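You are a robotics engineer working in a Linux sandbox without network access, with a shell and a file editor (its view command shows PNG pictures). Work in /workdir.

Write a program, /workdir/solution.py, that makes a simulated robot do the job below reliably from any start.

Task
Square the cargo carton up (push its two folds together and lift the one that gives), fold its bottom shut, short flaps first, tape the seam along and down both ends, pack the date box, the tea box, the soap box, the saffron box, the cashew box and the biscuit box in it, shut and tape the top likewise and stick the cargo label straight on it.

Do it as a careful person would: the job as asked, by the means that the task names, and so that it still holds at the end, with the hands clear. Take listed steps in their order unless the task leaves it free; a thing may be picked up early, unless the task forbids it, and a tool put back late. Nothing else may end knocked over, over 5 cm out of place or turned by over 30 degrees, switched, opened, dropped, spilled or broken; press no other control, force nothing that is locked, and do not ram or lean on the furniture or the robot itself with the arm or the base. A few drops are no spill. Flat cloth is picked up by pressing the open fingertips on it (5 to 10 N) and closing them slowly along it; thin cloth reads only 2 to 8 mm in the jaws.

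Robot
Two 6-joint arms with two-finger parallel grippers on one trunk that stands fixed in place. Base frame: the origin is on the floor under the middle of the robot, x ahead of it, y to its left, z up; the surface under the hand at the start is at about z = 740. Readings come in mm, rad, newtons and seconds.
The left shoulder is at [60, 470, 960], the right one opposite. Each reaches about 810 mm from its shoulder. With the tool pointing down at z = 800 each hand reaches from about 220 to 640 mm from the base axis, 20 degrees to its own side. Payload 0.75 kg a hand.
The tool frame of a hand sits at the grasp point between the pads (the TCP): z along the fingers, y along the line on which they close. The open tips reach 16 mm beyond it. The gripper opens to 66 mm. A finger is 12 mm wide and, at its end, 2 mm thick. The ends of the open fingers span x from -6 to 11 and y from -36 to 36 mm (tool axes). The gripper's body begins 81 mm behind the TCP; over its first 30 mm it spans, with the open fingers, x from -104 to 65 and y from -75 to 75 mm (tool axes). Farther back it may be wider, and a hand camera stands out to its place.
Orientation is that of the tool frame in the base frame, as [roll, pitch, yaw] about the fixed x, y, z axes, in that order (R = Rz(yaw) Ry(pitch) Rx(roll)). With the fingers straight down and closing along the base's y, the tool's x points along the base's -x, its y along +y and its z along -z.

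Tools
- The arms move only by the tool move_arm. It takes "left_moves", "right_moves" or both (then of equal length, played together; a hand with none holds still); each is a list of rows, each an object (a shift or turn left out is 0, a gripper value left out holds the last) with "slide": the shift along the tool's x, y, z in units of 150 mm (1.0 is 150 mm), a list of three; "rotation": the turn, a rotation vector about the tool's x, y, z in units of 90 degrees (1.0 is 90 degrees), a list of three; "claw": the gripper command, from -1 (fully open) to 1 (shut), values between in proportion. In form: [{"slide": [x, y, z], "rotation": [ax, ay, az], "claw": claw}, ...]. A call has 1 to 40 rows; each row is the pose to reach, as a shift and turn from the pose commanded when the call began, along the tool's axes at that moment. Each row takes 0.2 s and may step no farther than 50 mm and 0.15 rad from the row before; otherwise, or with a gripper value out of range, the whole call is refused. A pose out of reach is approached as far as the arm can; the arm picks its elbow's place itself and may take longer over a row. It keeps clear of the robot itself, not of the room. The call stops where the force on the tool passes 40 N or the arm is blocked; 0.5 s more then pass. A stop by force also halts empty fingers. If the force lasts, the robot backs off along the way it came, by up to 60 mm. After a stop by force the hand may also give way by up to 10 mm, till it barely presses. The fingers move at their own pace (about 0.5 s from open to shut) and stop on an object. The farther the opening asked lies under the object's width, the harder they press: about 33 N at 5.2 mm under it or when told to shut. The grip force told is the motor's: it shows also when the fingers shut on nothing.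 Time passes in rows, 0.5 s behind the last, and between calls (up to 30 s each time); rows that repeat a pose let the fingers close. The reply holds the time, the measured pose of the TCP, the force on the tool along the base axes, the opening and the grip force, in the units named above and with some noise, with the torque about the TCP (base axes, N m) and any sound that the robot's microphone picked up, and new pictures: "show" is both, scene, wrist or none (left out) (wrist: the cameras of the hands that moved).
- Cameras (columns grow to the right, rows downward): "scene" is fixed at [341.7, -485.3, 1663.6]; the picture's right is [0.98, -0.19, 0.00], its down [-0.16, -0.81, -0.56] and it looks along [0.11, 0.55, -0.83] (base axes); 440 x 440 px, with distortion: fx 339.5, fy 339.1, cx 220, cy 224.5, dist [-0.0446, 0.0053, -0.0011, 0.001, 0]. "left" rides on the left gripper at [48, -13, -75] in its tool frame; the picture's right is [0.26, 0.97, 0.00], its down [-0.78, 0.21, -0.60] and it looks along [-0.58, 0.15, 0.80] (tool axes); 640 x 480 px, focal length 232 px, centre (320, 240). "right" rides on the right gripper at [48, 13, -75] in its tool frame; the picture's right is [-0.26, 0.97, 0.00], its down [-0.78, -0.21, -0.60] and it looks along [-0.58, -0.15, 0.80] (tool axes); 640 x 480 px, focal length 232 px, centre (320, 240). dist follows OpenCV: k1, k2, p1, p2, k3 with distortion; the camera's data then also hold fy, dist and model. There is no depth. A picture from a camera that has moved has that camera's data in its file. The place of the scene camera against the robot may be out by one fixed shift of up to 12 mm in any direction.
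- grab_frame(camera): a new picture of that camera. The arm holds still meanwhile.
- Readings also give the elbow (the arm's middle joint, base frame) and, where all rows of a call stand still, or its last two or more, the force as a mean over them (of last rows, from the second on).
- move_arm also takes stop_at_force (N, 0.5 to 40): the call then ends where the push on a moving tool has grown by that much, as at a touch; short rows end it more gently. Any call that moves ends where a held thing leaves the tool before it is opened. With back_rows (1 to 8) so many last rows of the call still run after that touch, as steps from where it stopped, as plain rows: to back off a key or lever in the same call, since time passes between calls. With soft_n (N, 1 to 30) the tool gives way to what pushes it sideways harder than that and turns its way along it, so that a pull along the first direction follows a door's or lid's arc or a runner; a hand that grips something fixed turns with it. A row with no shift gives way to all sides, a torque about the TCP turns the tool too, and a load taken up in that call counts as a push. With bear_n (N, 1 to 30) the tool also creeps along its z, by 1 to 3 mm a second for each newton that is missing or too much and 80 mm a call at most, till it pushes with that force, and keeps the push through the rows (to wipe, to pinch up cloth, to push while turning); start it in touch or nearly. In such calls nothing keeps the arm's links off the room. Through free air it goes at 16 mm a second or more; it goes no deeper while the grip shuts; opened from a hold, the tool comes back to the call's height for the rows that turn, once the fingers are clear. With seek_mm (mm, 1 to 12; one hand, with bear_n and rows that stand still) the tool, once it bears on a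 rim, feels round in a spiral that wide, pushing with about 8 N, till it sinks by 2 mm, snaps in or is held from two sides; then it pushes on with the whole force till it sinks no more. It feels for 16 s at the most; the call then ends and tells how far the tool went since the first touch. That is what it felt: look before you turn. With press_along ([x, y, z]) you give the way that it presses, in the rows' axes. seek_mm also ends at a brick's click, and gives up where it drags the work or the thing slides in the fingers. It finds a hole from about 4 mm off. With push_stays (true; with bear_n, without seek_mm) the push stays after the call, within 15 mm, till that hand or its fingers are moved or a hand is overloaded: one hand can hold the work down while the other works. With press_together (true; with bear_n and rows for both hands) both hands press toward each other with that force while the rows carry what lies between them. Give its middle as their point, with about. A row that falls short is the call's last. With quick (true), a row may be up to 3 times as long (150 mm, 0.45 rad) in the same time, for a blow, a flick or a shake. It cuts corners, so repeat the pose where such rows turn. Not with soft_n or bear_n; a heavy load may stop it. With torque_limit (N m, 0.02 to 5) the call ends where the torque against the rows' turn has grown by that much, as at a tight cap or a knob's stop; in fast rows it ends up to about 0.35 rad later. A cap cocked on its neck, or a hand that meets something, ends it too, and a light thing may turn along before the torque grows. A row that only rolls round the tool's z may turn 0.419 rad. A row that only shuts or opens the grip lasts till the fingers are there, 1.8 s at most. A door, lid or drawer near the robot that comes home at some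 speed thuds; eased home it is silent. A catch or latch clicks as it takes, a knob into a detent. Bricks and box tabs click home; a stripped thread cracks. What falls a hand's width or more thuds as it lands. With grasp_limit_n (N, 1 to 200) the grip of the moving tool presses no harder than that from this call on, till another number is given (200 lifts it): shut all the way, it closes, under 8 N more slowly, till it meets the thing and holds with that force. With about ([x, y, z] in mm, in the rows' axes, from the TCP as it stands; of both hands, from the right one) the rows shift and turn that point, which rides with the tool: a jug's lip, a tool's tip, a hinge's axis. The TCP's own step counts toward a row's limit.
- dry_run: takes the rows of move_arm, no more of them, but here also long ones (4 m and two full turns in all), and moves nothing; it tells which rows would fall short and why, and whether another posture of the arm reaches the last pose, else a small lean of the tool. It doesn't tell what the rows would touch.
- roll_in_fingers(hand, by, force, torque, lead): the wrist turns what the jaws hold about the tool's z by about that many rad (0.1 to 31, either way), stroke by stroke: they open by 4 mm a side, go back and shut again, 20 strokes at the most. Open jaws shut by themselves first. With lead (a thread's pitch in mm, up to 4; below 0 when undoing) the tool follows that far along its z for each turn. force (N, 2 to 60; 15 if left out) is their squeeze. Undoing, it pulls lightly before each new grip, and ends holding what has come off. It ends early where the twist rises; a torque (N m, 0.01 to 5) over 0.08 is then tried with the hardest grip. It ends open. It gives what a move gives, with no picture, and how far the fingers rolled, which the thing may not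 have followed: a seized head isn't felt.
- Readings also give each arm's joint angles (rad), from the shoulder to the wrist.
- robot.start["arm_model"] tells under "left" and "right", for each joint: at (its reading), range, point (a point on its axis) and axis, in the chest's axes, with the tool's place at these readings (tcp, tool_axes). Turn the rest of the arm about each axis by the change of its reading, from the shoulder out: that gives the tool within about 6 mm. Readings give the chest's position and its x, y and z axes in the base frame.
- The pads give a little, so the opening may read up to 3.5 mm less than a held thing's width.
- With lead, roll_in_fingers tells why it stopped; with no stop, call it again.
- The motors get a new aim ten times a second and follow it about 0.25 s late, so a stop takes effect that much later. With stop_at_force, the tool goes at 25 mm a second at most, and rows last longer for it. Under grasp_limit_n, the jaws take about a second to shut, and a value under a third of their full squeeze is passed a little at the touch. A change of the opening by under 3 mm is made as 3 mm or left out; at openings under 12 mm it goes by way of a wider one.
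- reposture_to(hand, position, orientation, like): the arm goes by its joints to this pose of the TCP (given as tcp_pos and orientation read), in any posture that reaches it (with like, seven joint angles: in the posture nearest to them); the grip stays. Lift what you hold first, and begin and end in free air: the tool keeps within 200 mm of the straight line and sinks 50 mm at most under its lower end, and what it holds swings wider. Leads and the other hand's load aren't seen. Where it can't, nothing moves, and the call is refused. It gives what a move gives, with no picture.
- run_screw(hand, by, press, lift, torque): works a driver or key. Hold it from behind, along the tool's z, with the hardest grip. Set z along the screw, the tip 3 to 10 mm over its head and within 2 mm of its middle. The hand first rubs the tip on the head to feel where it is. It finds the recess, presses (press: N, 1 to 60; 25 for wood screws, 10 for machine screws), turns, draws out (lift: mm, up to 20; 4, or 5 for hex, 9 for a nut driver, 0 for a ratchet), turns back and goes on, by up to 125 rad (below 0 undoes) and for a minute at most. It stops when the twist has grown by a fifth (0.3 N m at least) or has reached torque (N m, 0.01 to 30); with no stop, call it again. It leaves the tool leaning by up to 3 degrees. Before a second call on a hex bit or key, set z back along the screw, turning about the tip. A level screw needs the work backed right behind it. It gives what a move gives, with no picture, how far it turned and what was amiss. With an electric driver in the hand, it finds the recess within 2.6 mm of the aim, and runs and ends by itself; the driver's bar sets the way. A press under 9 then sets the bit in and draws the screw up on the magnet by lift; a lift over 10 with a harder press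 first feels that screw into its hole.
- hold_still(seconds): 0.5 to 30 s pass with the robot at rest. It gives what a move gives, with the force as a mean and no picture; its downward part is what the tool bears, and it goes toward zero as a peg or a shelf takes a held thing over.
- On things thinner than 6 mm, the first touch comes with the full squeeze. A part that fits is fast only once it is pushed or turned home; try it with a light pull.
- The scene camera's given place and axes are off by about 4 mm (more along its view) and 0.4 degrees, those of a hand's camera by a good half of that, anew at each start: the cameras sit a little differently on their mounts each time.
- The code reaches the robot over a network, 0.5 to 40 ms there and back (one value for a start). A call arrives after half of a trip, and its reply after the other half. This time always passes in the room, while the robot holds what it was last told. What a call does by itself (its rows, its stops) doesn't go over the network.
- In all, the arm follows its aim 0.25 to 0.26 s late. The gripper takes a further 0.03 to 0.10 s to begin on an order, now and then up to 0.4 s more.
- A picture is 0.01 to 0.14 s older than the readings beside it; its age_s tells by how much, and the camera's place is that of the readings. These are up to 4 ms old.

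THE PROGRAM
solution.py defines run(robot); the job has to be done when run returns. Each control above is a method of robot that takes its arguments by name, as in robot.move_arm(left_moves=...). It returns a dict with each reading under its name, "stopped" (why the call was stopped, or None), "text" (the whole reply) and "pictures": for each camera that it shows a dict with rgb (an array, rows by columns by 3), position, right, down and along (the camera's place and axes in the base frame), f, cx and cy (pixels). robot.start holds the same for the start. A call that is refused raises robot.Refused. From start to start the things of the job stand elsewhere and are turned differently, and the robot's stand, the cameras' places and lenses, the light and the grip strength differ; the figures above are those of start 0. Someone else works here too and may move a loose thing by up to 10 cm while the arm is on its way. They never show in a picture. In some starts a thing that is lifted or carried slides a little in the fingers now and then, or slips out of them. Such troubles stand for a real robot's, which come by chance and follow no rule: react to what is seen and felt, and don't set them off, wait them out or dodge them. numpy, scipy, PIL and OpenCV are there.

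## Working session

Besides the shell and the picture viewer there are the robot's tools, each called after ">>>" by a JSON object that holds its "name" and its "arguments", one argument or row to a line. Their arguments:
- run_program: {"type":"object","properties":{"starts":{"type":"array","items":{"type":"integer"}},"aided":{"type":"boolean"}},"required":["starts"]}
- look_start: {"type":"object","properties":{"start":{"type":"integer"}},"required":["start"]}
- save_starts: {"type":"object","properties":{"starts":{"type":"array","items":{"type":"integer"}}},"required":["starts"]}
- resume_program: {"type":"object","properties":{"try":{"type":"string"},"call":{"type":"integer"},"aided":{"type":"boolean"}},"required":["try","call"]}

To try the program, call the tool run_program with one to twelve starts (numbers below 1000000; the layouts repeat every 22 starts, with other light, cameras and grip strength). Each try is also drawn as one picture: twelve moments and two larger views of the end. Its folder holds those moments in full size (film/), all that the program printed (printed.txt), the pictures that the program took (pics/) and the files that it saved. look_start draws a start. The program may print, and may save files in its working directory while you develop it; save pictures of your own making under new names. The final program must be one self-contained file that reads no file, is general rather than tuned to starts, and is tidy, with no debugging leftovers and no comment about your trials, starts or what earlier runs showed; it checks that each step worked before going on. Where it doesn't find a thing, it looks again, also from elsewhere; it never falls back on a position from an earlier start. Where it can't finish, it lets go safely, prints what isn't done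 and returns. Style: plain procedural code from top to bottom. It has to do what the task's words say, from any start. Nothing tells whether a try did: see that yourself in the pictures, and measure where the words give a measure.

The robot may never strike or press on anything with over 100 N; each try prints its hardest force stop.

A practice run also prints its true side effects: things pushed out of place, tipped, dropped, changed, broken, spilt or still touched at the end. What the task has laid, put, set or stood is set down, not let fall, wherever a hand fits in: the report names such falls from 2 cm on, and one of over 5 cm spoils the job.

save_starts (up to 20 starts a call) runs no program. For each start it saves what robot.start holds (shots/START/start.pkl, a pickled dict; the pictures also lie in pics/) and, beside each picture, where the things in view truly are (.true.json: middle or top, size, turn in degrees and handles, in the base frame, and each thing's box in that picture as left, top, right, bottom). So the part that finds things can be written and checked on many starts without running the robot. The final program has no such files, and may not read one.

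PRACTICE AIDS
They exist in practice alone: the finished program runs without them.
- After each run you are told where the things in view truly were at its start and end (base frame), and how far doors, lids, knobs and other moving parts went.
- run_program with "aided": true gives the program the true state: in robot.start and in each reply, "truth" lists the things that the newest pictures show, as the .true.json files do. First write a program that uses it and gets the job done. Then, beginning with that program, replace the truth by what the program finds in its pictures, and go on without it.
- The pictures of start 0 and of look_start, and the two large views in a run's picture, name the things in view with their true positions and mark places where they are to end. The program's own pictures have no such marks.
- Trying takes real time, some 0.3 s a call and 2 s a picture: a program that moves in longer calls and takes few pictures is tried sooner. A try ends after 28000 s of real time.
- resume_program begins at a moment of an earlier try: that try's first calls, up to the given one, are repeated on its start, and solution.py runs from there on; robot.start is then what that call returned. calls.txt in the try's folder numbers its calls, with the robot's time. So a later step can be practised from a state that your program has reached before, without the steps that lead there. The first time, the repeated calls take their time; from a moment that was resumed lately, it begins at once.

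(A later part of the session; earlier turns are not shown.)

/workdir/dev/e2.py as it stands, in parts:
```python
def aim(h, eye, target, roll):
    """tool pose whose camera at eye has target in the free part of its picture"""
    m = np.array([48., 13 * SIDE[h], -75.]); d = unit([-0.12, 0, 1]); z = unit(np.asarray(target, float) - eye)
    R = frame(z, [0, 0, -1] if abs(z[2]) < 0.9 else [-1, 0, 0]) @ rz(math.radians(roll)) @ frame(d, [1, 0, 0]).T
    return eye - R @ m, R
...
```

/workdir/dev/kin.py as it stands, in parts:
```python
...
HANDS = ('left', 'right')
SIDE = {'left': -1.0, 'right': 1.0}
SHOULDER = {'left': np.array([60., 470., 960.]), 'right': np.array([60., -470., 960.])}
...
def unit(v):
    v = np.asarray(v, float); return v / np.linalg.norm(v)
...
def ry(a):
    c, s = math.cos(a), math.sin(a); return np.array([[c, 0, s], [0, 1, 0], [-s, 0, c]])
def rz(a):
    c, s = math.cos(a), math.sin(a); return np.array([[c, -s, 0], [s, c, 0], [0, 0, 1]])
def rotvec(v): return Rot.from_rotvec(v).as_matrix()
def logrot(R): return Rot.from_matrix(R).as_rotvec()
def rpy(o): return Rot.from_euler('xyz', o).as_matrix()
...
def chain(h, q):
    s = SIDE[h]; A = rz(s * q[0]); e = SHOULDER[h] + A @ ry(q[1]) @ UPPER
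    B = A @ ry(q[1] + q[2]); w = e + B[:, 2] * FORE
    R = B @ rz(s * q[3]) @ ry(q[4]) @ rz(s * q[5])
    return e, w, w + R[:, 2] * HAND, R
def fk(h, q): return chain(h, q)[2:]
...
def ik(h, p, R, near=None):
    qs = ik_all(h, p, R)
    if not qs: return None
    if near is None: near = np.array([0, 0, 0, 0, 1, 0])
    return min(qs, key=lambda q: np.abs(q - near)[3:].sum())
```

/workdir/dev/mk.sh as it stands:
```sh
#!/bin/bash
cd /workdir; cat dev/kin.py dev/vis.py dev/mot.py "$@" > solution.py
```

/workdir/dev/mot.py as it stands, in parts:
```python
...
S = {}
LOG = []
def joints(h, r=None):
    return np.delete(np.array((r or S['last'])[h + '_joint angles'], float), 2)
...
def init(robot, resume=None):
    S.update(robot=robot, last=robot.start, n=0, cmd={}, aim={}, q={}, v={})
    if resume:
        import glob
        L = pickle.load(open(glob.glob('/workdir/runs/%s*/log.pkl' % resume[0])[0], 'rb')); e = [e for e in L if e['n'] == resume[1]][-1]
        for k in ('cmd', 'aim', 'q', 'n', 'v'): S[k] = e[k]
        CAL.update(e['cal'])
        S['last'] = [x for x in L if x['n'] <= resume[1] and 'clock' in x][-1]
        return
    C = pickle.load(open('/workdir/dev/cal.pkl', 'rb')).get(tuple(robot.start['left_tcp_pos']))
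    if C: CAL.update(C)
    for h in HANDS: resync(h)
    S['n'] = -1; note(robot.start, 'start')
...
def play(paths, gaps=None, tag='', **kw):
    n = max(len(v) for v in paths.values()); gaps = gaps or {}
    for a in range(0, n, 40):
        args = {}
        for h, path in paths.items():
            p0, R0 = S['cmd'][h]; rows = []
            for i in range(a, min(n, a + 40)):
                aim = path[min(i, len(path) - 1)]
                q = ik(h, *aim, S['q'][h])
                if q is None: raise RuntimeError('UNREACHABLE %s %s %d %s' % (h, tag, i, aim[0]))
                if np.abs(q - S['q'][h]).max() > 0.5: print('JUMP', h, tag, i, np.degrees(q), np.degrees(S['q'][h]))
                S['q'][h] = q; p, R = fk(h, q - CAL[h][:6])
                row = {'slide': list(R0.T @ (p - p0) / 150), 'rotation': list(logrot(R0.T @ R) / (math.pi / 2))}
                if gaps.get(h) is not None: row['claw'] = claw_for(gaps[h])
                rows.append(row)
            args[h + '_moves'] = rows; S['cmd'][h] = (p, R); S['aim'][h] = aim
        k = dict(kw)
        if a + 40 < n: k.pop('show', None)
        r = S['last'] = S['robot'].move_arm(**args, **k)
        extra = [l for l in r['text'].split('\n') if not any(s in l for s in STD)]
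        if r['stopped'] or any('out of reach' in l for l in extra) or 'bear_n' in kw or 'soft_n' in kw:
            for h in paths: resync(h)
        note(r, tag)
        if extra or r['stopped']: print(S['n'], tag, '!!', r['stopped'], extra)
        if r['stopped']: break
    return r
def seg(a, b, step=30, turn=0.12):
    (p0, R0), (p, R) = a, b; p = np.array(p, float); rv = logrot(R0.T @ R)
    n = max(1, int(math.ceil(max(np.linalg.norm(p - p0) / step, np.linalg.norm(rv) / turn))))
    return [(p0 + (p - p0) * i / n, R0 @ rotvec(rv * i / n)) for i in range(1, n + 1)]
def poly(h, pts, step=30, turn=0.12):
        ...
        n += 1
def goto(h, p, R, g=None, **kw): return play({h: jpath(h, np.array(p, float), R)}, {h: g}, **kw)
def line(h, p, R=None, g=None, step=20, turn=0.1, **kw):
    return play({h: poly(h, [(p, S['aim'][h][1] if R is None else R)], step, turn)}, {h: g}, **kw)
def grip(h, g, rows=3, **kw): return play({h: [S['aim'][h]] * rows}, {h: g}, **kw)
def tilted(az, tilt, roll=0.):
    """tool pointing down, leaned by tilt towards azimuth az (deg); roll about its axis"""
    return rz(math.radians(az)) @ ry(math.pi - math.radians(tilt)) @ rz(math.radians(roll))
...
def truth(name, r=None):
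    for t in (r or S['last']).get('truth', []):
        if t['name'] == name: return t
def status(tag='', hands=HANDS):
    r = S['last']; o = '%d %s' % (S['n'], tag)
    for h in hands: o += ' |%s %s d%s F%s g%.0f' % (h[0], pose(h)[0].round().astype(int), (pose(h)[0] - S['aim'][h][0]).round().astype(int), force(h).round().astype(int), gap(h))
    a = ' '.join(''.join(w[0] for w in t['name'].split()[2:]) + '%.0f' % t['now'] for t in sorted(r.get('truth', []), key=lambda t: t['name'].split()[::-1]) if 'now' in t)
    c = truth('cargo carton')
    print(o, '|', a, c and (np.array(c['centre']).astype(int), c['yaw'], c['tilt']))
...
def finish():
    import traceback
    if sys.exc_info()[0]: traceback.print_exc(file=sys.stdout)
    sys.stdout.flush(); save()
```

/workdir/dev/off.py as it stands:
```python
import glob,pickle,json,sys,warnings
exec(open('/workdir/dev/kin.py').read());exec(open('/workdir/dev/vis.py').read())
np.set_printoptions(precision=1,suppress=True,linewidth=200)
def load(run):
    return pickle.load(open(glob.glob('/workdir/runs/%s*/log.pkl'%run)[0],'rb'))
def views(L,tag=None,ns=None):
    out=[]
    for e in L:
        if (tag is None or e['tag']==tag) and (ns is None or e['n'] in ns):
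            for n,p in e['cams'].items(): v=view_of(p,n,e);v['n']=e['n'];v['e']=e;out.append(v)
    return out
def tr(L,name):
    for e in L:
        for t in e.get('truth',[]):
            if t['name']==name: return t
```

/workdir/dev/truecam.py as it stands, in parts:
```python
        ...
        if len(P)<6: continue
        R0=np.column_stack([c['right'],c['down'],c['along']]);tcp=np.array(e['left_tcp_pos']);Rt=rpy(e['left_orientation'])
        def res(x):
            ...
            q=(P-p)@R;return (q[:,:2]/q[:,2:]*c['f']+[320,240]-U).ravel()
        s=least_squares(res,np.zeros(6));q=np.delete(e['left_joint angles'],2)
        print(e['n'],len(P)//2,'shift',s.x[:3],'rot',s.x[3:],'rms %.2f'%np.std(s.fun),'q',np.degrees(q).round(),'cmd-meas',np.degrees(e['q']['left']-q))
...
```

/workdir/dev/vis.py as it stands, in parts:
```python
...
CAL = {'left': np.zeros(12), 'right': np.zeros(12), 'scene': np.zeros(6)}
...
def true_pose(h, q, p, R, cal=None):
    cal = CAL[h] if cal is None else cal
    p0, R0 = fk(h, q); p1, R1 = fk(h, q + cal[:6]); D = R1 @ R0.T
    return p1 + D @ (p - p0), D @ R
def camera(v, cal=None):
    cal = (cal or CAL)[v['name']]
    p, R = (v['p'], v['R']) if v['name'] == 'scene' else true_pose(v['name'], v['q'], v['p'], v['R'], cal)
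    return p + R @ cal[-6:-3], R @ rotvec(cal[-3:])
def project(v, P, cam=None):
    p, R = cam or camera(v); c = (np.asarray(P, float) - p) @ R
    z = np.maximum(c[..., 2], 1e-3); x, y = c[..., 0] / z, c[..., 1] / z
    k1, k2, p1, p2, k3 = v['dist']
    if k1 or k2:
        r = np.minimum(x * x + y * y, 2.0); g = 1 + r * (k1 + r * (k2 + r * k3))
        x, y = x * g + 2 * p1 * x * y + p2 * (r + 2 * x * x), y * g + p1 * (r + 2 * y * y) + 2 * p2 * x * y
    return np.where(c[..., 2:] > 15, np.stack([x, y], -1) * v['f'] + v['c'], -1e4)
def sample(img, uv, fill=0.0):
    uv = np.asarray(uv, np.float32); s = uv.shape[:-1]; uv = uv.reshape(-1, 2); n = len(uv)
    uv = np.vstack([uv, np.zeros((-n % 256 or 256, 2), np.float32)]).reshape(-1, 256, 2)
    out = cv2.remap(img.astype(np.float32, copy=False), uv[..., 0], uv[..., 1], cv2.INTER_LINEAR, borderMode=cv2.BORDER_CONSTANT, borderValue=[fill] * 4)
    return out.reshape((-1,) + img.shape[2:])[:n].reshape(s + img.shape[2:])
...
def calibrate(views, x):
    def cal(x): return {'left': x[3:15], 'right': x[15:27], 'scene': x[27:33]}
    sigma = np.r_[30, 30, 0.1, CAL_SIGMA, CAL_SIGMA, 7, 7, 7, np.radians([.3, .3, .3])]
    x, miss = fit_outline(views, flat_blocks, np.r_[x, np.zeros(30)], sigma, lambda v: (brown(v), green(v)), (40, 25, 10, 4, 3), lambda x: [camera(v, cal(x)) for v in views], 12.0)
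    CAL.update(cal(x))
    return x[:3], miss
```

>>> {"name": "run_program", "arguments": {
  "starts": [0],
  "aided": true
}}

```text
start 0: the program ran to its end; ended at 54 s after 19 calls; force stops 0; side effects: parcel is still touched; picture: runs/006_start0/film.png
truly, at the start (base frame, mm): cargo carton middle [427.0, 107.0, 742.0], turned -73.0 degrees; date box middle [347.0, 339.0, 758.0], turned -76.0 degrees; cargo carton inside top [385.0, 94.0, 828.0], turned -73.0 degrees; tea box middle [352.0, 494.0, 760.0], turned -90.0 degrees; soap box middle [657.0, 161.0, 755.0], turned 98.0 degrees; saffron box middle [480.0, 331.0, 751.0], turned -47.0 degrees; cashew box middle [605.0, 279.0, 759.0], turned 175.0 degrees; biscuit box middle [533.0, 547.0, 757.0], turned 87.0 degrees; cargo label middle [360.0, -310.0, 815.0], turned -65.0 degrees; cargo carton front bottom flap middle [338.0, 80.0, 742.0], turned to 0.0 degrees (shut 90.0, open 0.0); cargo carton left bottom flap middle [331.0, 115.0, 749.0], turned to 0.0 degrees (shut 90.0, open 0.0); cargo carton back bottom flap middle [387.0, -83.0, 752.0], turned to 0.0 degrees (shut 90.0, open 0.0); cargo carton left wall middle [417.0, 141.0, 749.0], turned to 2.0 degrees (shut 90.0, open 0.0); cargo carton back wall middle [477.0, -55.0, 752.0], turned to 178.0 degrees (shut 90.0, open 0.0); cargo carton left top flap middle [503.0, 167.0, 749.0], turned to 0.0 degrees (shut 90.0, open 0.0); cargo carton front top flap middle [517.0, 135.0, 742.0], turned to 0.0 degrees (shut 90.0, open 0.0)
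truly, at the end (base frame, mm): cargo carton middle [429.0, 115.0, 745.0], turned -74.0 degrees; date box middle [347.0, 339.0, 758.0], turned -76.0 degrees; cargo carton inside top [387.0, 100.0, 832.0], turned -74.0 degrees; tea box middle [352.0, 494.0, 760.0], turned -90.0 degrees; soap box middle [657.0, 161.0, 755.0], turned 98.0 degrees; saffron box middle [480.0, 331.0, 751.0], turned -47.0 degrees; cashew box middle [605.0, 279.0, 759.0], turned 175.0 degrees; biscuit box middle [533.0, 547.0, 757.0], turned 87.0 degrees; cargo label middle [360.0, -310.0, 815.0], turned -65.0 degrees; cargo carton left wall middle [419.0, 148.0, 753.0], turned to 2.0 degrees (shut 90.0, open 0.0); cargo carton left bottom flap middle [333.0, 124.0, 753.0], turned to 0.0 degrees (shut 90.0, open 0.0); cargo carton left top flap middle [506.0, 173.0, 753.0], turned to 0.0 degrees (shut 90.0, open 0.0); cargo carton front bottom flap middle [338.0, 89.0, 745.0], turned to -0.0 degrees (shut 90.0, open 0.0); cargo carton front top flap middle [519.0, 140.0, 745.0], turned to -0.0 degrees (shut 90.0, open 0.0); cargo carton back wall middle [475.0, -49.0, 750.0], turned to 178.0 degrees (shut 90.0, open 0.0); cargo carton back bottom flap middle [385.0, -74.0, 750.0], turned to 0.0 degrees (shut 90.0, open 0.0)
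truly, parts that move: cargo carton front bottom flap turns from 90 (shut) to 0 (open) degrees: 0 at the start, 0 to 0 on the way, -0 at the end; cargo carton left bottom flap turns from 90 (shut) to 0 (open) degrees: 0 at the start, 0 to 0 on the way, 0 at the end; cargo carton back bottom flap turns from 90 (shut) to 0 (open) degrees: 0 at the start, 0 to 0 on the way, 0 at the end; cargo carton left wall turns from 90 (shut) to 0 (open) degrees: 2 at the start, 2 to 2 on the way, 2 at the end; cargo carton back wall turns from 90 (shut) to 0 (open) degrees: 178 at the start, 178 to 178 on the way, 178 at the end; cargo carton left top flap turns from 90 (shut) to 0 (open) degrees: 0 at the start, 0 to 0 on the way, 0 at the end; cargo carton front top flap turns from 90 (shut) to 0 (open) degrees: 0 at the start, 0 to 0 on the way, -0 at the end; cargo carton right bottom flap turns from 90 (shut) to 0 (open) degrees: 0 at the start, 0 to 0 on the way, 0 at the end
9  |l [392 239 755] d[5 3 5] F[-5  4  9] g0 |r [ 511 -178  840] d[-4  2  0] F[-2 -1  1] g24 | bbf0 fbf0 lbf0 ftf0 ltf0 bw178 lw2 (array([427, 107, 742]), -73.0, 0)
10  |l [392 239 755] d[5 3 5] F[-3  4  9] g0 |r [ 514 -171  760] d[1 1 8] F[-2 -2  6] g24 | bbf0 lbf0 rbf0 btf0 ltf0 bw178 lw2 (array([427, 107, 746]), -73.0, 2)
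11  |l [392 239 755] d[5 3 5] F[-4  4  9] g0 |r [ 515 -167  760] d[ 6 -6  8] F[-4 -5  6] g24 | bbf0 lbf0 rbf0 btf0 ltf0 bw178 lw2 (array([426, 111, 746]), -72.0, 2)
12 10 |l [392 239 755] d[5 3 5] F[-2  2  4] g0 |r [ 504 -160  765] d[ -5   4 -10] F[ 4  2 -2] g24 | lbf0 rbf0 ltf0 rtf0 bw178 lw2 rw2 (array([428, 116, 745]), -74.0, 2)
13 20 |l [393 239 755] d[5 2 5] F[-2  1  4] g0 |r [ 503 -154  793] d[ -5   3 -11] F[ 5  2 -2] g24 | lbf0 rbf0 ltf0 rtf0 bw178 lw2 rw2 (array([428, 116, 745]), -74.0, 2)
14 35 |l [393 238 755] d[5 2 5] F[-2  2  3] g0 |r [ 497 -135  833] d[ -4   2 -11] F[ 4  2 -2] g24 | bbf0 lbf0 rbf0 ltf0 bw178 lw2 rw2 (array([428, 115, 745]), -74.0, 2)
15 50 |l [393 238 755] d[5 2 5] F[-2  2  5] g0 |r [ 490 -110  863] d[ -3  -2 -13] F[ 1  0 -2] g24 | bbf0 fbf-0 lbf0 ftf-0 ltf0 bw178 lw2 (array([428, 115, 745]), -74.0, 2)
16 65 |l [393 238 755] d[5 2 5] F[-1  2  4] g0 |r [480 -74 889] d[ -2  -1 -12] F[ 3  2 -2] g24 | bbf0 fbf-0 lbf0 ftf-0 ltf0 bw178 lw2 (array([429, 115, 745]), -74.0, 2)
17 80 |l [393 238 755] d[5 2 5] F[-1  1  5] g0 |r [469 -34 915] d[-1 -2  2] F[-4 -4  0] g24 | bbf0 fbf-0 lbf0 ftf-0 ltf0 bw178 lw2 (array([429, 115, 745]), -74.0, 2)
18  |l [393 238 755] d[5 2 5] F[-2  2  4] g0 |r [470 -91 965] d[ 0  2 -9] F[ 4  3 -1] g24 | bbf0 fbf-0 lbf0 ftf-0 ltf0 bw178 lw2 (array([429, 115, 745]), -74.0, 2)
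19 sq !! None ['left_mean force: [-1.38, 1.3, 4.9]', 'right_mean force: [3.33, 1.81, -0.6]']
19  |l [393 238 755] d[5 2 5] F[-1  2  5] g0 |r [469 -92 965] d[-1  1 -8] F[ 3  3 -1] g24 | bbf0 fbf-0 lbf0 ftf-0 ltf0 bw178 lw2 (array([429, 115, 745]), -74.0, 2)
```

```bash
cd /workdir; python3 dev/mont.py - 2 1 right:hand
```

```text
/workdir/runs/006_start0 3 (1280, 960)
```

View /workdir/v.png

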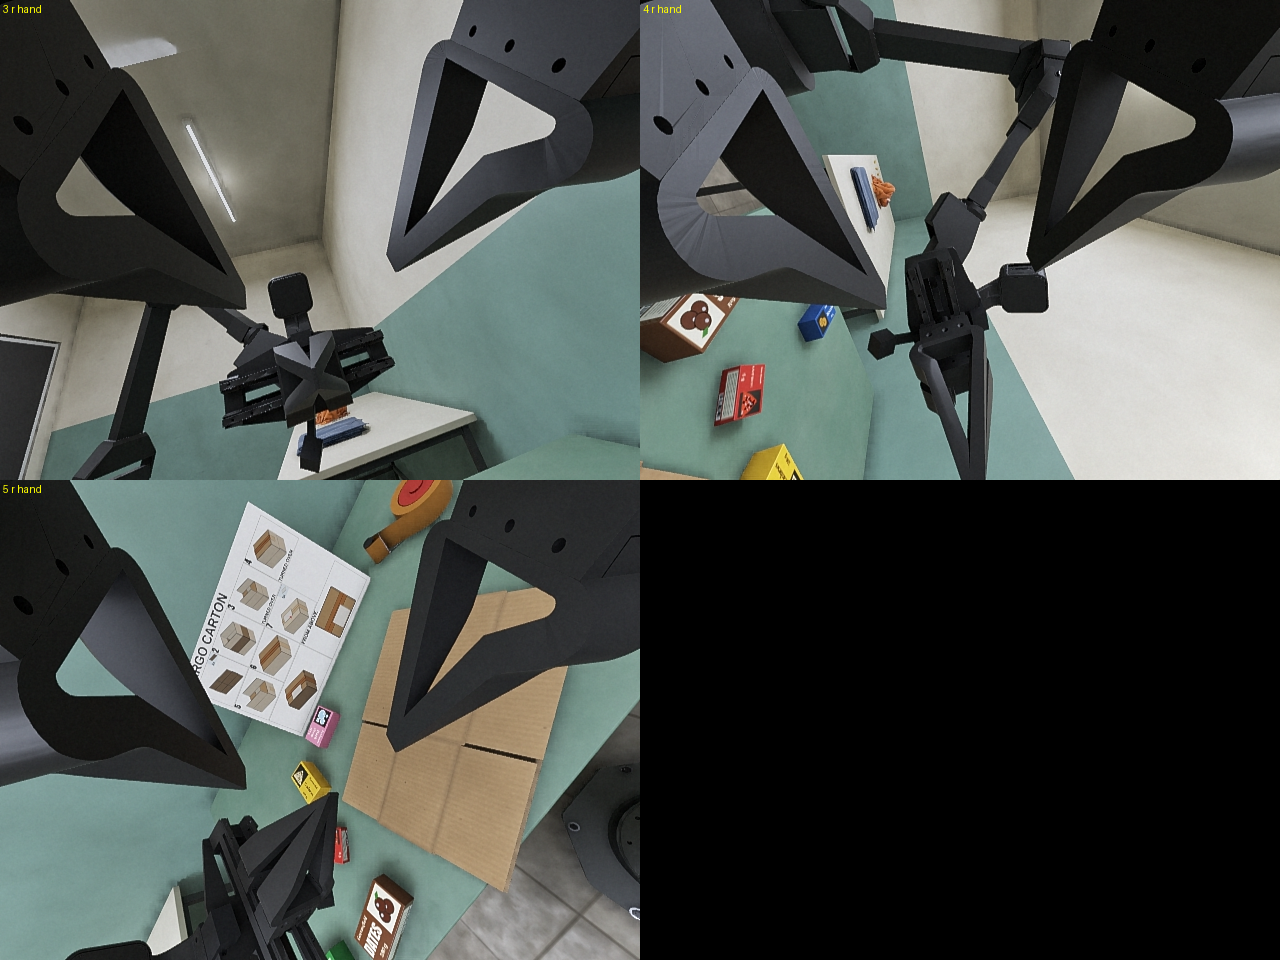

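```bash
cd /workdir; cat > dev/t.py <<'EOF'
exec(open('/workdir/dev/off.py').read())
L=load('006');CAL.update(L[0]['cal']);ims=[]
for n,ax in ((4,'xz'),(3,'xy'),(5,'yz')):
    v=views(L,ns=[n])[0];e=v['e'];p,R=true_pose('left',np.delete(e['left_joint angles'],2),np.array(e['left_tcp_pos']),rpy(e['left_orientation']))
    print((camera(v)[0]-p)@R)
    k=2.5;a,b=np.meshgrid(np.arange(-125,125,1/k),np.arange(-200,40,1/k) if ax!='xy' else np.arange(-120,120,1/k));z=a*0
    P={'xz':np.stack([a,z,b],-1),'xy':np.stack([b,a,z-85],-1),'yz':np.stack([z-5,a,b],-1)}[ax]
    im=sample(v['rgb'],project(v,p+P@R.T));im=(255*(im/255)**0.5).astype(np.uint8).copy()
    for g in range(-200,200,20):
        x=int((g-a.min())*k);y=int((g-b.min())*k)
        im[:,x:x+1 if x>=0 else 0][::4]=(255,0,0);im[y:y+1 if y>=0 else 0,::4]=(255,0,0)
        cv2.putText(im,str(g),(x,10),0,.35,(255,255,0));cv2.putText(im,str(g),(0,y),0,.35,(255,255,0))
    ims.append(im)
cv2.imwrite('v.png',np.hstack(ims)[...,::-1])
EOF
python3 dev/t.py
```

```text
[  -1.7 -152.9   75.3]
[ -0.   -6.7 158.4]
[-128.3  -80.    80.6]
```

View /workdir/v.png

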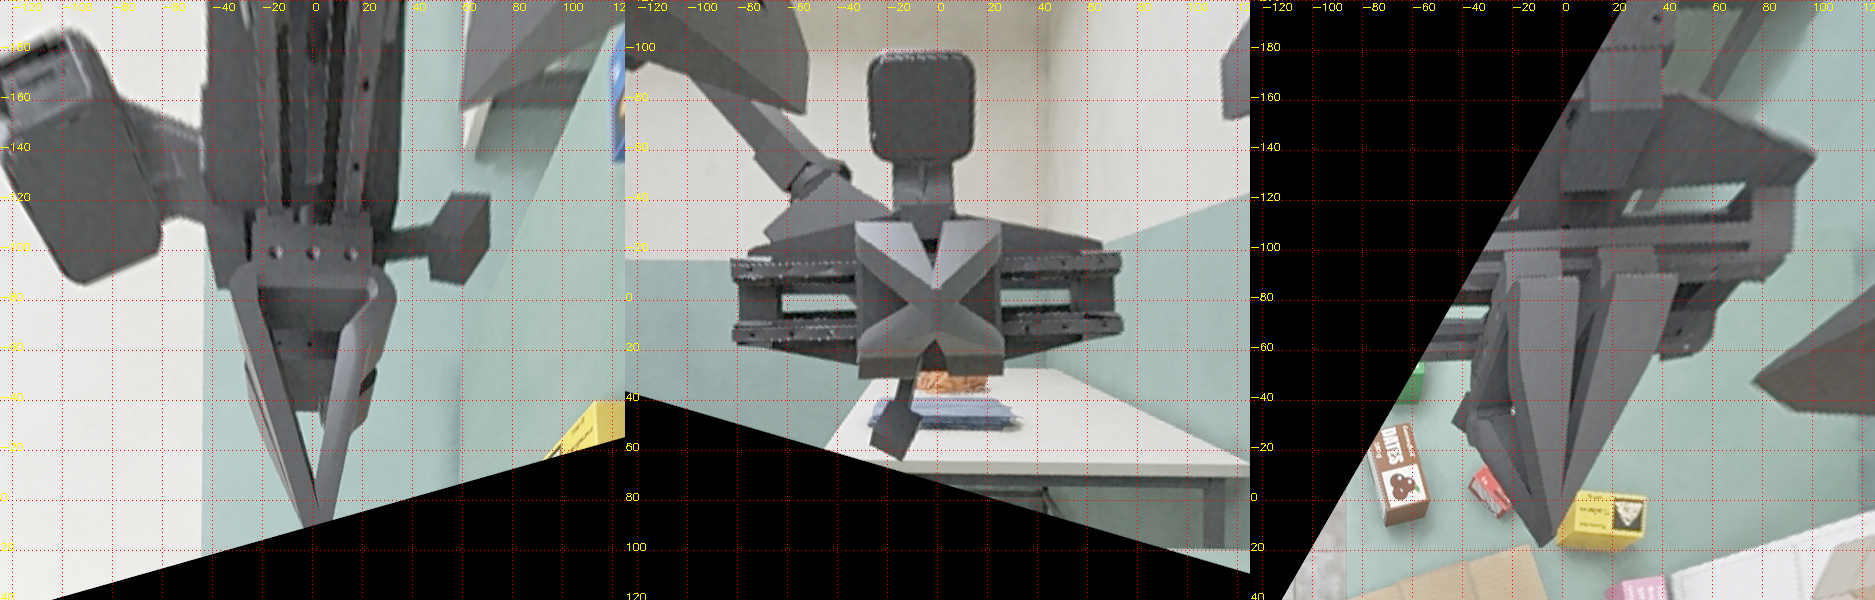

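```bash
cd /workdir
cat > dev/e3.py <<'EOF'
def at(P,R,t): return np.asarray(P,float)-R@np.asarray(t,float),R
def run(robot):
    init(robot)
    try:
        t=truth('cargo carton'); o=np.r_[t['centre'][:2],740.]; a=t['yaw']+90; C=rz(math.radians(a))
        RL=C@tilted(-90,32,90); G=30
        def RR(t): return C@tilted(90,t,90)
        s=np.sign(RR(0)[:,1]@C[:,1]); K=[2,-s*G/2,7]
        goto('left',*at(o+C@[0,135,60],RL,[2,0,16]),g=0)
        goto('right',*at(o+C@[0,-305,80],RR(15),K),g=G)
        line('left',*at(o+C@[0,130,-3],RL,[2,0,16]),step=8);status()
        line('left',*at(o+C@[0,118,-3],RL,[2,0,16]),step=4);status()
        line('right',*at(o+C@[0,-305,9],RR(15),K),step=8);status()
        def rp(th,ov=12):
            f=np.array([0,-120-170*math.cos(math.radians(th)),3+170*math.sin(math.radians(th))]); return at(o+C@(f+ov*unit(np.array([0,120,0])-f)),RR(15+min(30,th*.7)),K)
        line('right',*rp(2),step=3,show='both',tag='sq');status()
        th0=2
        for th in (10,20,35,50,65,80):
            play({'right':[rp(x) for x in np.linspace(th0,th,8)[1:]]},show='both',tag='sq');status(str(th)); th0=th
        p,R=rp(80)
        line('right',p+C@[0,-60,30],show='both',tag='sq');status()
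        grip('right',G,15,show='both',tag='sq');status()
    finally: finish()
EOF
dev/mk.sh dev/e3.py
```

```text
(no output)
```

>>> {"name": "run_program", "arguments": {
  "starts": [0],
  "aided": true
}}

```text
start 0: the program ran to its end; ended at 34 s after 14 calls; force stops 0; side effects: parcel right is still touched; picture: runs/007_start0/film.png
truly, at the start (base frame, mm): cargo carton middle [427.0, 107.0, 742.0], turned -73.0 degrees; date box middle [347.0, 339.0, 758.0], turned -76.0 degrees; cargo carton inside top [385.0, 94.0, 828.0], turned -73.0 degrees; tea box middle [352.0, 494.0, 760.0], turned -90.0 degrees; soap box middle [657.0, 161.0, 755.0], turned 98.0 degrees; saffron box middle [480.0, 331.0, 751.0], turned -47.0 degrees; cashew box middle [605.0, 279.0, 759.0], turned 175.0 degrees; biscuit box middle [533.0, 547.0, 757.0], turned 87.0 degrees; cargo label middle [360.0, -310.0, 815.0], turned -65.0 degrees; cargo carton front bottom flap middle [338.0, 80.0, 742.0], turned to 0.0 degrees (shut 90.0, open 0.0); cargo carton left bottom flap middle [331.0, 115.0, 749.0], turned to 0.0 degrees (shut 90.0, open 0.0); cargo carton back bottom flap middle [387.0, -83.0, 752.0], turned to 0.0 degrees (shut 90.0, open 0.0); cargo carton left wall middle [417.0, 141.0, 749.0], turned to 2.0 degrees (shut 90.0, open 0.0); cargo carton back wall middle [477.0, -55.0, 752.0], turned to 178.0 degrees (shut 90.0, open 0.0); cargo carton left top flap middle [503.0, 167.0, 749.0], turned to 0.0 degrees (shut 90.0, open 0.0); cargo carton front top flap middle [517.0, 135.0, 742.0], turned to 0.0 degrees (shut 90.0, open 0.0)
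truly, at the end (base frame, mm): cargo carton middle [425.0, 123.0, 801.0], turned -73.0 degrees; date box middle [347.0, 339.0, 758.0], turned -76.0 degrees; cargo carton inside top [370.0, 152.0, 877.0], turned -73.0 degrees; tea box middle [352.0, 494.0, 760.0], turned -90.0 degrees; soap box middle [657.0, 161.0, 755.0], turned 98.0 degrees; saffron box middle [480.0, 331.0, 751.0], turned -47.0 degrees; cashew box middle [605.0, 279.0, 759.0], turned 175.0 degrees; biscuit box middle [533.0, 547.0, 757.0], turned 87.0 degrees; cargo label middle [360.0, -310.0, 815.0], turned -65.0 degrees; cargo carton right wall middle [476.0, -46.0, 907.0], turned to 2.0 degrees (shut 90.0, open 0.0); cargo carton back wall middle [466.0, -13.0, 895.0], turned to 178.0 degrees (shut 90.0, open 0.0); cargo carton left wall middle [415.0, 155.0, 790.0], turned to 2.0 degrees (shut 90.0, open 0.0); cargo carton right bottom flap middle [390.0, -72.0, 907.0], turned to -0.0 degrees (shut 90.0, open 0.0); cargo carton right top flap middle [562.0, -19.0, 907.0], turned to -0.0 degrees (shut 90.0, open 0.0); cargo carton back bottom flap middle [376.0, -40.0, 895.0], turned to 0.0 degrees (shut 90.0, open 0.0); cargo carton left bottom flap middle [329.0, 129.0, 790.0], turned to 0.0 degrees (shut 90.0, open 0.0)
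truly, parts that move: cargo carton front bottom flap turns from 90 (shut) to 0 (open) degrees: 0 at the start, 0 to 0 on the way, 0 at the end; cargo carton left bottom flap turns from 90 (shut) to 0 (open) degrees: 0 at the start, 0 to 0 on the way, 0 at the end; cargo carton back bottom flap turns from 90 (shut) to 0 (open) degrees: 0 at the start, 0 to 0 on the way, 0 at the end; cargo carton left wall turns from 90 (shut) to 0 (open) degrees: 2 at the start, 2 to 2 on the way, 2 at the end; cargo carton back wall turns from 90 (shut) to 0 (open) degrees: 178 at the start, 178 to 178 on the way, 178 at the end; cargo carton left top flap turns from 90 (shut) to 0 (open) degrees: 0 at the start, 0 to 0 on the way, 0 at the end; cargo carton front top flap turns from 90 (shut) to 0 (open) degrees: 0 at the start, 0 to 0 on the way, 0 at the end; cargo carton back top flap turns from 90 (shut) to 0 (open) degrees: 0 at the start, 0 to 0 on the way, 0 at the end
3  |l [387 243 752] d[3 4 1] F[-3  1  1] g0 |r [ 515 -170  835] d[1 2 4] F[-1 -1  1] g30 | fbf0 lbf0 btf0 ftf0 ltf0 bw178 lw2 (array([427, 107, 742]), -73.0, 0)
4  |l [390 231 753] d[2 4 2] F[-1  2  1] g0 |r [ 515 -170  835] d[1 2 4] F[ 0 -1  2] g30 | fbf0 lbf0 btf0 ftf0 ltf0 bw178 lw2 (array([427, 107, 742]), -73.0, 0)
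5  |l [390 231 753] d[2 4 2] F[-2  1  0] g0 |r [ 515 -170  765] d[1 2 6] F[0 0 2] g30 | bbf0 fbf0 lbf0 btf0 ltf0 bw178 lw2 (array([427, 107, 742]), -73.0, 0)
6  |l [390 232 752] d[2 4 1] F[-2  2  1] g0 |r [ 511 -156  761] d[  5 -10   1] F[-4 -6  1] g30 | bbf0 lbf0 rbf-0 btf0 ltf0 bw178 lw2 (array([428, 111, 744]), -73.0, 1)
7 10 |l [391 233 751] d[3 5 1] F[-2  4  0] g0 |r [ 510 -157  770] d[  3 -12 -14] F[ 5 -2 -2] g31 | lbf0 rbf-0 ltf0 rtf-0 bw178 lw2 rw2 (array([428, 112, 746]), -73.0, 1)
8 20 |l [392 234 751] d[4 7 0] F[-1  6  0] g0 |r [ 510 -157  797] d[  5 -17 -15] F[ 3 -5 -2] g31 | lbf0 rbf-0 ltf0 rtf-0 bw178 lw2 rw2 (array([428, 114, 754]), -74.0, 4)
9 35 |l [392 234 751] d[3 7 0] F[-1  3  0] g0 |r [ 503 -130  840] d[  4  -8 -12] F[5 0 0] g30 | lbf0 rbf-0 ltf0 rtf-0 bw178 lw2 rw2 (array([428, 116, 772]), -73.0, 13)
10 50 |l [391 233 751] d[3 6 0] F[-1  2  0] g0 |r [ 489 -101  869] d[ -2  -5 -15] F[ 0 -1 -2] g30 | bbf0 rbf-0 btf0 rtf-0 bw178 lw2 rw2 (array([426, 118, 783]), -74.0, 20)
11 65 |l [391 232 751] d[3 5 0] F[-1  1  1] g0 |r [481 -65 896] d[  1  -5 -11] F[ 1  0 -2] g30 | bbf0 lbf0 rbf-0 btf0 ltf0 bw178 lw2 (array([425, 122, 795]), -73.0, 26)
12 80 |l [391 233 751] d[3 5 0] F[-2  3  1] g0 |r [486 -40 925] d[ 18 -19   6] F[-2 -8  4] g30 | bbf0 lbf0 rbf-0 btf0 ltf0 bw178 lw2 (array([426, 128, 805]), -72.0, 32)
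13  |l [391 232 751] d[2 4 0] F[-1  1  0] g0 |r [485 -77 938] d[  0   0 -12] F[ 4  3 -2] g30 | bbf0 lbf0 rbf-0 rtf-0 bw178 lw2 rw2 (array([425, 123, 801]), -73.0, 30)
14 sq !! None ['left_mean force: [-0.83, 0.65, 0.6]', 'right_mean force: [4.95, 2.78, -1.25]']
14  |l [391 231 751] d[3 4 0] F[0 0 2] g0 |r [485 -78 938] d[ -1   0 -11] F[ 5  3 -1] g30 | bbf0 lbf0 rbf-0 rtf-0 bw178 lw2 rw2 (array([425, 123, 801]), -73.0, 30)
```

```bash
cd /workdir; python3 - <<'EOF'
s=open('dev/e3.py').read()
i=s.index("        th0=2")
s=s[:i]+'''        for th,ov in ((4,25),(6,35),(8,45),(10,55),(15,65),(25,60),(35,50),(50,35),(65,20),(80,10),(90,5)):
            line('right',*rp(th,ov),step=5,show='scene',tag='sq');status(str(th))
        p,R=rp(90,5)
        line('right',p+C@[0,-80,60],show='both',tag='sq');status()
        grip('right',G,15,show='both',tag='sq');status()
    finally: finish()
'''
open('dev/e3.py','w').write(s)
EOF
dev/mk.sh dev/e3.py
```

```text
(no output)
```

>>> {"name": "run_program", "arguments": {
  "starts": [0],
  "aided": true
}}

```text
start 0: the program ran to its end; ended at 43 s after 19 calls; force stops 0; side effects: parcel right is still touched; picture: runs/008_start0/film.png
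truly, at the start (base frame, mm): cargo carton middle [427.0, 107.0, 742.0], turned -73.0 degrees; date box middle [347.0, 339.0, 758.0], turned -76.0 degrees; cargo carton inside top [385.0, 94.0, 828.0], turned -73.0 degrees; tea box middle [352.0, 494.0, 760.0], turned -90.0 degrees; soap box middle [657.0, 161.0, 755.0], turned 98.0 degrees; saffron box middle [480.0, 331.0, 751.0], turned -47.0 degrees; cashew box middle [605.0, 279.0, 759.0], turned 175.0 degrees; biscuit box middle [533.0, 547.0, 757.0], turned 87.0 degrees; cargo label middle [360.0, -310.0, 815.0], turned -65.0 degrees; cargo carton front bottom flap middle [338.0, 80.0, 742.0], turned to 0.0 degrees (shut 90.0, open 0.0); cargo carton left bottom flap middle [331.0, 115.0, 749.0], turned to 0.0 degrees (shut 90.0, open 0.0); cargo carton back bottom flap middle [387.0, -83.0, 752.0], turned to 0.0 degrees (shut 90.0, open 0.0); cargo carton left wall middle [417.0, 141.0, 749.0], turned to 2.0 degrees (shut 90.0, open 0.0); cargo carton back wall middle [477.0, -55.0, 752.0], turned to 178.0 degrees (shut 90.0, open 0.0); cargo carton left top flap middle [503.0, 167.0, 749.0], turned to 0.0 degrees (shut 90.0, open 0.0); cargo carton front top flap middle [517.0, 135.0, 742.0], turned to 0.0 degrees (shut 90.0, open 0.0)
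truly, at the end (base frame, mm): cargo carton middle [427.0, 131.0, 809.0], turned -73.0 degrees; date box middle [347.0, 339.0, 758.0], turned -76.0 degrees; cargo carton inside top [370.0, 165.0, 881.0], turned -73.0 degrees; tea box middle [352.0, 494.0, 760.0], turned -90.0 degrees; soap box middle [657.0, 161.0, 755.0], turned 98.0 degrees; saffron box middle [480.0, 331.0, 751.0], turned -47.0 degrees; cashew box middle [605.0, 279.0, 759.0], turned 175.0 degrees; biscuit box middle [533.0, 547.0, 757.0], turned 87.0 degrees; cargo label middle [360.0, -310.0, 815.0], turned -65.0 degrees; cargo carton right wall middle [475.0, -30.0, 926.0], turned to 2.0 degrees (shut 90.0, open 0.0); cargo carton left wall middle [418.0, 163.0, 795.0], turned to 2.0 degrees (shut 90.0, open 0.0); cargo carton back wall middle [465.0, 2.0, 912.0], turned to 178.0 degrees (shut 90.0, open 0.0); cargo carton right bottom flap middle [389.0, -56.0, 926.0], turned to -0.0 degrees (shut 90.0, open 0.0); cargo carton right top flap middle [561.0, -4.0, 926.0], turned to -0.0 degrees (shut 90.0, open 0.0); cargo carton left bottom flap middle [331.0, 137.0, 795.0], turned to 0.0 degrees (shut 90.0, open 0.0); cargo carton left top flap middle [504.0, 188.0, 795.0], turned to 0.0 degrees (shut 90.0, open 0.0)
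truly, parts that move: cargo carton front bottom flap turns from 90 (shut) to 0 (open) degrees: 0 at the start, 0 to 0 on the way, 0 at the end; cargo carton left bottom flap turns from 90 (shut) to 0 (open) degrees: 0 at the start, 0 to 0 on the way, 0 at the end; cargo carton back bottom flap turns from 90 (shut) to 0 (open) degrees: 0 at the start, 0 to 0 on the way, 0 at the end; cargo carton left wall turns from 90 (shut) to 0 (open) degrees: 2 at the start, 2 to 2 on the way, 2 at the end; cargo carton back wall turns from 90 (shut) to 0 (open) degrees: 178 at the start, 178 to 178 on the way, 178 at the end; cargo carton left top flap turns from 90 (shut) to 0 (open) degrees: 0 at the start, 0 to 0 on the way, 0 at the end; cargo carton front top flap turns from 90 (shut) to 0 (open) degrees: 0 at the start, 0 to 0 on the way, 0 at the end; cargo carton back top flap turns from 90 (shut) to 0 (open) degrees: 0 at the start, 0 to 0 on the way, 0 at the end
 |r [ 513 -154  763] d[ 10 -20  -2] F[-2 -9  0] g31 | bbf0 lbf0 rbf-0 btf0 ltf0 bw178 lw2 (array([429, 113, 744]), -73.0, 1)
8 6 |l [394 236 751] d[6 9 0] F[-2  5  3] g0 |r [ 514 -152  767] d[ 15 -28  -4] F[ -3 -11   1] g32 | bbf0 lbf0 rbf-0 btf0 ltf0 bw178 lw2 (array([431, 115, 745]), -73.0, 0)
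9 8 |l [394 237 751] d[6 9 0] F[-3  6  4] g0 |r [ 516 -151  769] d[ 20 -37  -7] F[  1 -12   0] g32 | bbf0 lbf0 rbf-0 btf0 ltf0 bw178 lw2 (array([431, 115, 745]), -73.0, 0)
10 10 |l [394 237 751] d[6 9 0] F[-4  7  6] g0 |r [ 519 -150  772] d[ 26 -46  -8] F[  0 -15   0] g32 | bbf0 lbf0 rbf-0 btf0 ltf0 bw178 lw2 (array([432, 116, 746]), -72.0, 1)
11 15 |l [394 237 751] d[ 6 10  0] F[-5  9  7] g0 |r [ 525 -149  780] d[ 35 -57 -12] F[  7 -17   0] g32 | bbf0 lbf0 rbf-0 btf0 ltf0 bw178 lw2 (array([434, 117, 748]), -72.0, 1)
12 25 |l [394 237 751] d[ 6 10  0] F[-4  9  5] g0 |r [ 524 -140  805] d[ 35 -50 -13] F[  9 -13   0] g32 | bbf0 lbf0 rbf-0 btf0 ltf0 bw178 lw2 (array([434, 118, 759]), -71.0, 7)
13 35 |l [394 237 751] d[ 6 10  0] F[-3  9  6] g0 |r [ 523 -135  830] d[ 34 -48 -12] F[  8 -13   0] g31 | bbf0 lbf0 rbf-0 btf0 ltf0 bw178 lw2 (array([433, 119, 767]), -71.0, 10)
14 sq !! stopped in row 8 (right hand): the held thing left the tool; the commanded pose is now the measured one ['stopped in row 8 (right hand): the held thing left the tool; the commanded pose is now the measured one']
14 50 |l [394 237 751] d[ 6 10  0] F[-1  0  1] g0 |r [ 524 -128  867] d[0 0 0] F[-2 -2  0] g29 | bbf0 lbf0 rbf-0 btf0 ltf0 bw178 lw2 (array([434, 121, 778]), -71.0, 15)
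15 65 |l [395 239 751] d[ 7 11  0] F[0 0 0] g0 |r [485 -64 892] d[  7 -11 -12] F[ 1 -3 -1] g29 | bbf0 lbf0 rbf-0 btf0 ltf0 bw178 lw2 (array([428, 127, 795]), -74.0, 25)
16 80 |l [395 239 751] d[ 7 12  0] F[0 1 1] g0 |r [485 -38 922] d[ 16 -16   1] F[-2 -7  1] g29 | bbf0 lbf0 rbf-0 btf0 ltf0 bw178 lw2 (array([428, 133, 806]), -73.0, 31)
17 90 |l [395 239 751] d[ 7 12  0] F[0 2 1] g0 |r [492 -27 935] d[ 31 -30   9] F[ -2 -12   6] g29 | bbf0 lbf0 rbf-0 btf0 ltf0 bw178 lw2 (array([430, 136, 809]), -71.0, 33)
18  |l [395 239 751] d[ 7 12  0] F[0 1 2] g0 |r [486 -73 974] d[  1   1 -12] F[6 2 0] g29 | lbf0 rbf-0 ltf0 rtf-0 bw178 lw2 rw2 (array([427, 131, 809]), -73.0, 34)
19 sq !! None ['left_mean force: [0.1, 0.35, 0.26]', 'right_mean force: [4.35, 2.82, -0.81]']
19  |l [395 239 751] d[ 7 11  0] F[0 0 0] g0 |r [485 -74 974] d[  1   1 -11] F[ 5  2 -1] g29 | lbf0 rbf-0 ltf0 rtf-0 bw178 lw2 rw2 (array([427, 131, 809]), -73.0, 34)
```

```bash
cd /workdir; cat >> dev/kin.py <<'EOF'
def jacobian(h, q):
    s = SIDE[h]; e, w, p, R = chain(h, q); A = rz(s * q[0]); B = A @ ry(q[1] + q[2])
    axes = [s * A[:, 2], A[:, 1], A[:, 1], s * B[:, 2], (B @ rz(s * q[3]))[:, 1], s * R[:, 2]]
    return np.column_stack([np.r_[np.cross(a, p - o) / 1000, a] for a, o in zip(axes, (SHOULDER[h], SHOULDER[h], e, w, w, w))])
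EOF
cat > dev/t.py <<'EOF'
exec(open('/workdir/dev/off.py').read())
X=[];Y=[]
for run in ('006','007','008','005_start18'):
  L=load(run)
  for e in L[1:]:
    if 'clock' not in e or e['stopped']: continue
    for h in HANDS:
        q=np.delete(e[h+'_joint angles'],2);qc=ik(h,*e['cmd'][h],q)
        if qc is None: continue
        tau=jacobian(h,q).T@np.r_[e[h+'_wrist_force'],e[h+'_moment']];X.append(q-qc);Y.append(tau)
        if run=='008' and h=='right' and e['n'] in (5,7,9,11,13): print(e['n'],np.degrees(q-qc),tau.round(2))
X=np.array(X);Y=np.array(Y)
for j in range(6):
    k=(X[:,j]@Y[:,j])/(X[:,j]@X[:,j]);print(j,'k=%.1f'%k,'res %.2f of %.2f'%(np.std(Y[:,j]-k*X[:,j]),np.std(Y[:,j])),'free dev deg p90 %.2f'%np.degrees(np.percentile(np.abs(X[-60:,j]),90)))
EOF
python3 dev/t.py
```

```text
5 [-0.1 -0.5 -0.   1.   0.1 -0.1] [-0.  -1.3 -0.9  0.1 -0.2  0. ]
7 [-2.2 -0.2  0.6 -0.5  0.1 -0.4] [-3.1  1.2  2.  -1.4  1.  -0.1]
9 [-3.9  0.1  0.8 -1.7 -0.  -0.5] [-5.7  1.1  1.7 -2.2  0.7 -0.1]
11 [-6.1  0.7  0.4 -2.6  0.2 -0.5] [-9.9  0.8  1.  -3.6 -0.1 -0.2]
13 [-5.5  0.9  0.  -2.  -0.3 -0.2] [-8.7 -0.5 -0.6 -2.3 -1.2 -0.2]
0 k=68.8 res 0.73 of 1.53 free dev deg p90 0.99
1 k=36.5 res 0.64 of 0.75 free dev deg p90 0.89
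2 k=34.5 res 0.81 of 0.86 free dev deg p90 0.98
3 k=13.0 res 0.46 of 0.51 free dev deg p90 1.49
4 k=20.1 res 0.53 of 0.55 free dev deg p90 0.63
5 k=0.4 res 0.05 of 0.05 free dev deg p90 1.64
```

```bash
cd /workdir; python3 - <<'EOF'
s=open('dev/mot.py').read()
s=s.replace("q = ik(h, *aim, S['q'][h])","q = ik(h, *aim[:2], S['q'][h])")
s=s.replace("S['q'][h] = q; p, R = fk(h, q - CAL[h][:6])","S['q'][h] = q; p, R = fk(h, q - CAL[h][:6] + (jacobian(h, q)[:3].T @ aim[2] / STIFF if len(aim) > 2 else 0))")
s=s.replace("LOG = []","LOG = []\nSTIFF = np.array([90., 250., 220., 70., 70., 30.])")
s=s.replace('''    (p0, R0), (p, R) = a, b; p = np.array(p, float); rv = logrot(R0.T @ R)
    n = max(1, int(math.ceil(max(np.linalg.norm(p - p0) / step, np.linalg.norm(rv) / turn))))
    return [(p0 + (p - p0) * i / n, R0 @ rotvec(rv * i / n)) for i in range(1, n + 1)]''','''    (p0, R0), (p, R) = a[:2], b[:2]; p = np.array(p, float); rv = logrot(R0.T @ R)
    f0, f = (np.array(x[2], float) if len(x) > 2 else np.zeros(3) for x in (a, b))
    n = max(1, int(math.ceil(max(np.linalg.norm(p - p0) / step, np.linalg.norm(rv) / turn, np.linalg.norm(f - f0) / 2))))
    return [(p0 + (p - p0) * i / n, R0 @ rotvec(rv * i / n), f0 + (f - f0) * i / n) for i in range(1, n + 1)]
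def both(pts, gaps=None, step=20, turn=0.1, **kw):
    """pts: list of {hand: pose}; the hands pass each of them together"""
    cur = {h: S['aim'][h] for h in pts[0]}; paths = {h: [] for h in cur}
    for w in pts:
        w = {**cur, **w}; n = max(len(seg(cur[h], w[h], step, turn)) for h in cur)
        for h in cur:
            (p0, R0), (p, R) = cur[h][:2], w[h][:2]; f0, f = (np.array(x[2], float) if len(x) > 2 else np.zeros(3) for x in (cur[h], w[h])); rv = logrot(R0.T @ R)
            paths[h] += [(p0 + (p - p0) * i / n, R0 @ rotvec(rv * i / n), f0 + (f - f0) * i / n) for i in range(1, n + 1)]
        cur = w
    return play(paths, gaps, **kw)
def at(P, R, t, F=(0, 0, 0)): return np.asarray(P, float) - R @ np.asarray(t, float), R, np.asarray(F, float)''')
s=s.replace("def goto(h, p, R, g=None, **kw)","def goto(h, p, R, F=None, g=None, **kw)").replace("def line(h, p, R=None, g=None,","def line(h, p, R=None, F=(0, 0, 0), g=None,").replace("[(p, S['aim'][h][1] if R is None else R)]","[(p, S['aim'][h][1] if R is None else R, F)]")
open('dev/mot.py','w').write(s)
EOF
cat > dev/e3.py <<'EOF'
def run(robot):
    init(robot)
    try:
        t=truth('cargo carton'); o=np.r_[t['centre'][:2],740.]; a=t['yaw']+90; C=rz(math.radians(a))
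        RL=C@tilted(-90,15,90); RR=C@tilted(90,15,90); T=[2,0,16]
        goto('left',*at(o+C@[0,135,60],RL,T),g=0)
        goto('right',*at(o+C@[0,-305,80],RR,T),g=0)
        both([{'left':at(o+C@[0,132,-2],RL,T),'right':at(o+C@[0,-305,0],RR,T)}],step=8);status()
        def ps(th,F):
            f=np.array([0,-120-170*math.cos(math.radians(th)),3+170*math.sin(math.radians(th))]); u=C@unit(np.array([0,120,0])-f)
            return {'left':at(o+C@[0,123,-2],RL,T,-u*F),'right':at(o+C@(f+[0,-4,-7]),RR,T,u*F)}
        for th,F in ((2,5),(2,15),(2,22),(4,28),(6,33),(12,33),(20,30),(30,20),(45,10),(60,5)):
            both([ps(th,F)],step=5,show='scene',tag='sq');status(str((th,F)))
        p,R,_=S['aim']['right']
        line('right',p+C@[0,-80,60],show='both',tag='sq');status()
    finally: finish()
EOF
dev/mk.sh dev/e3.py
```

```text
(no output)
```

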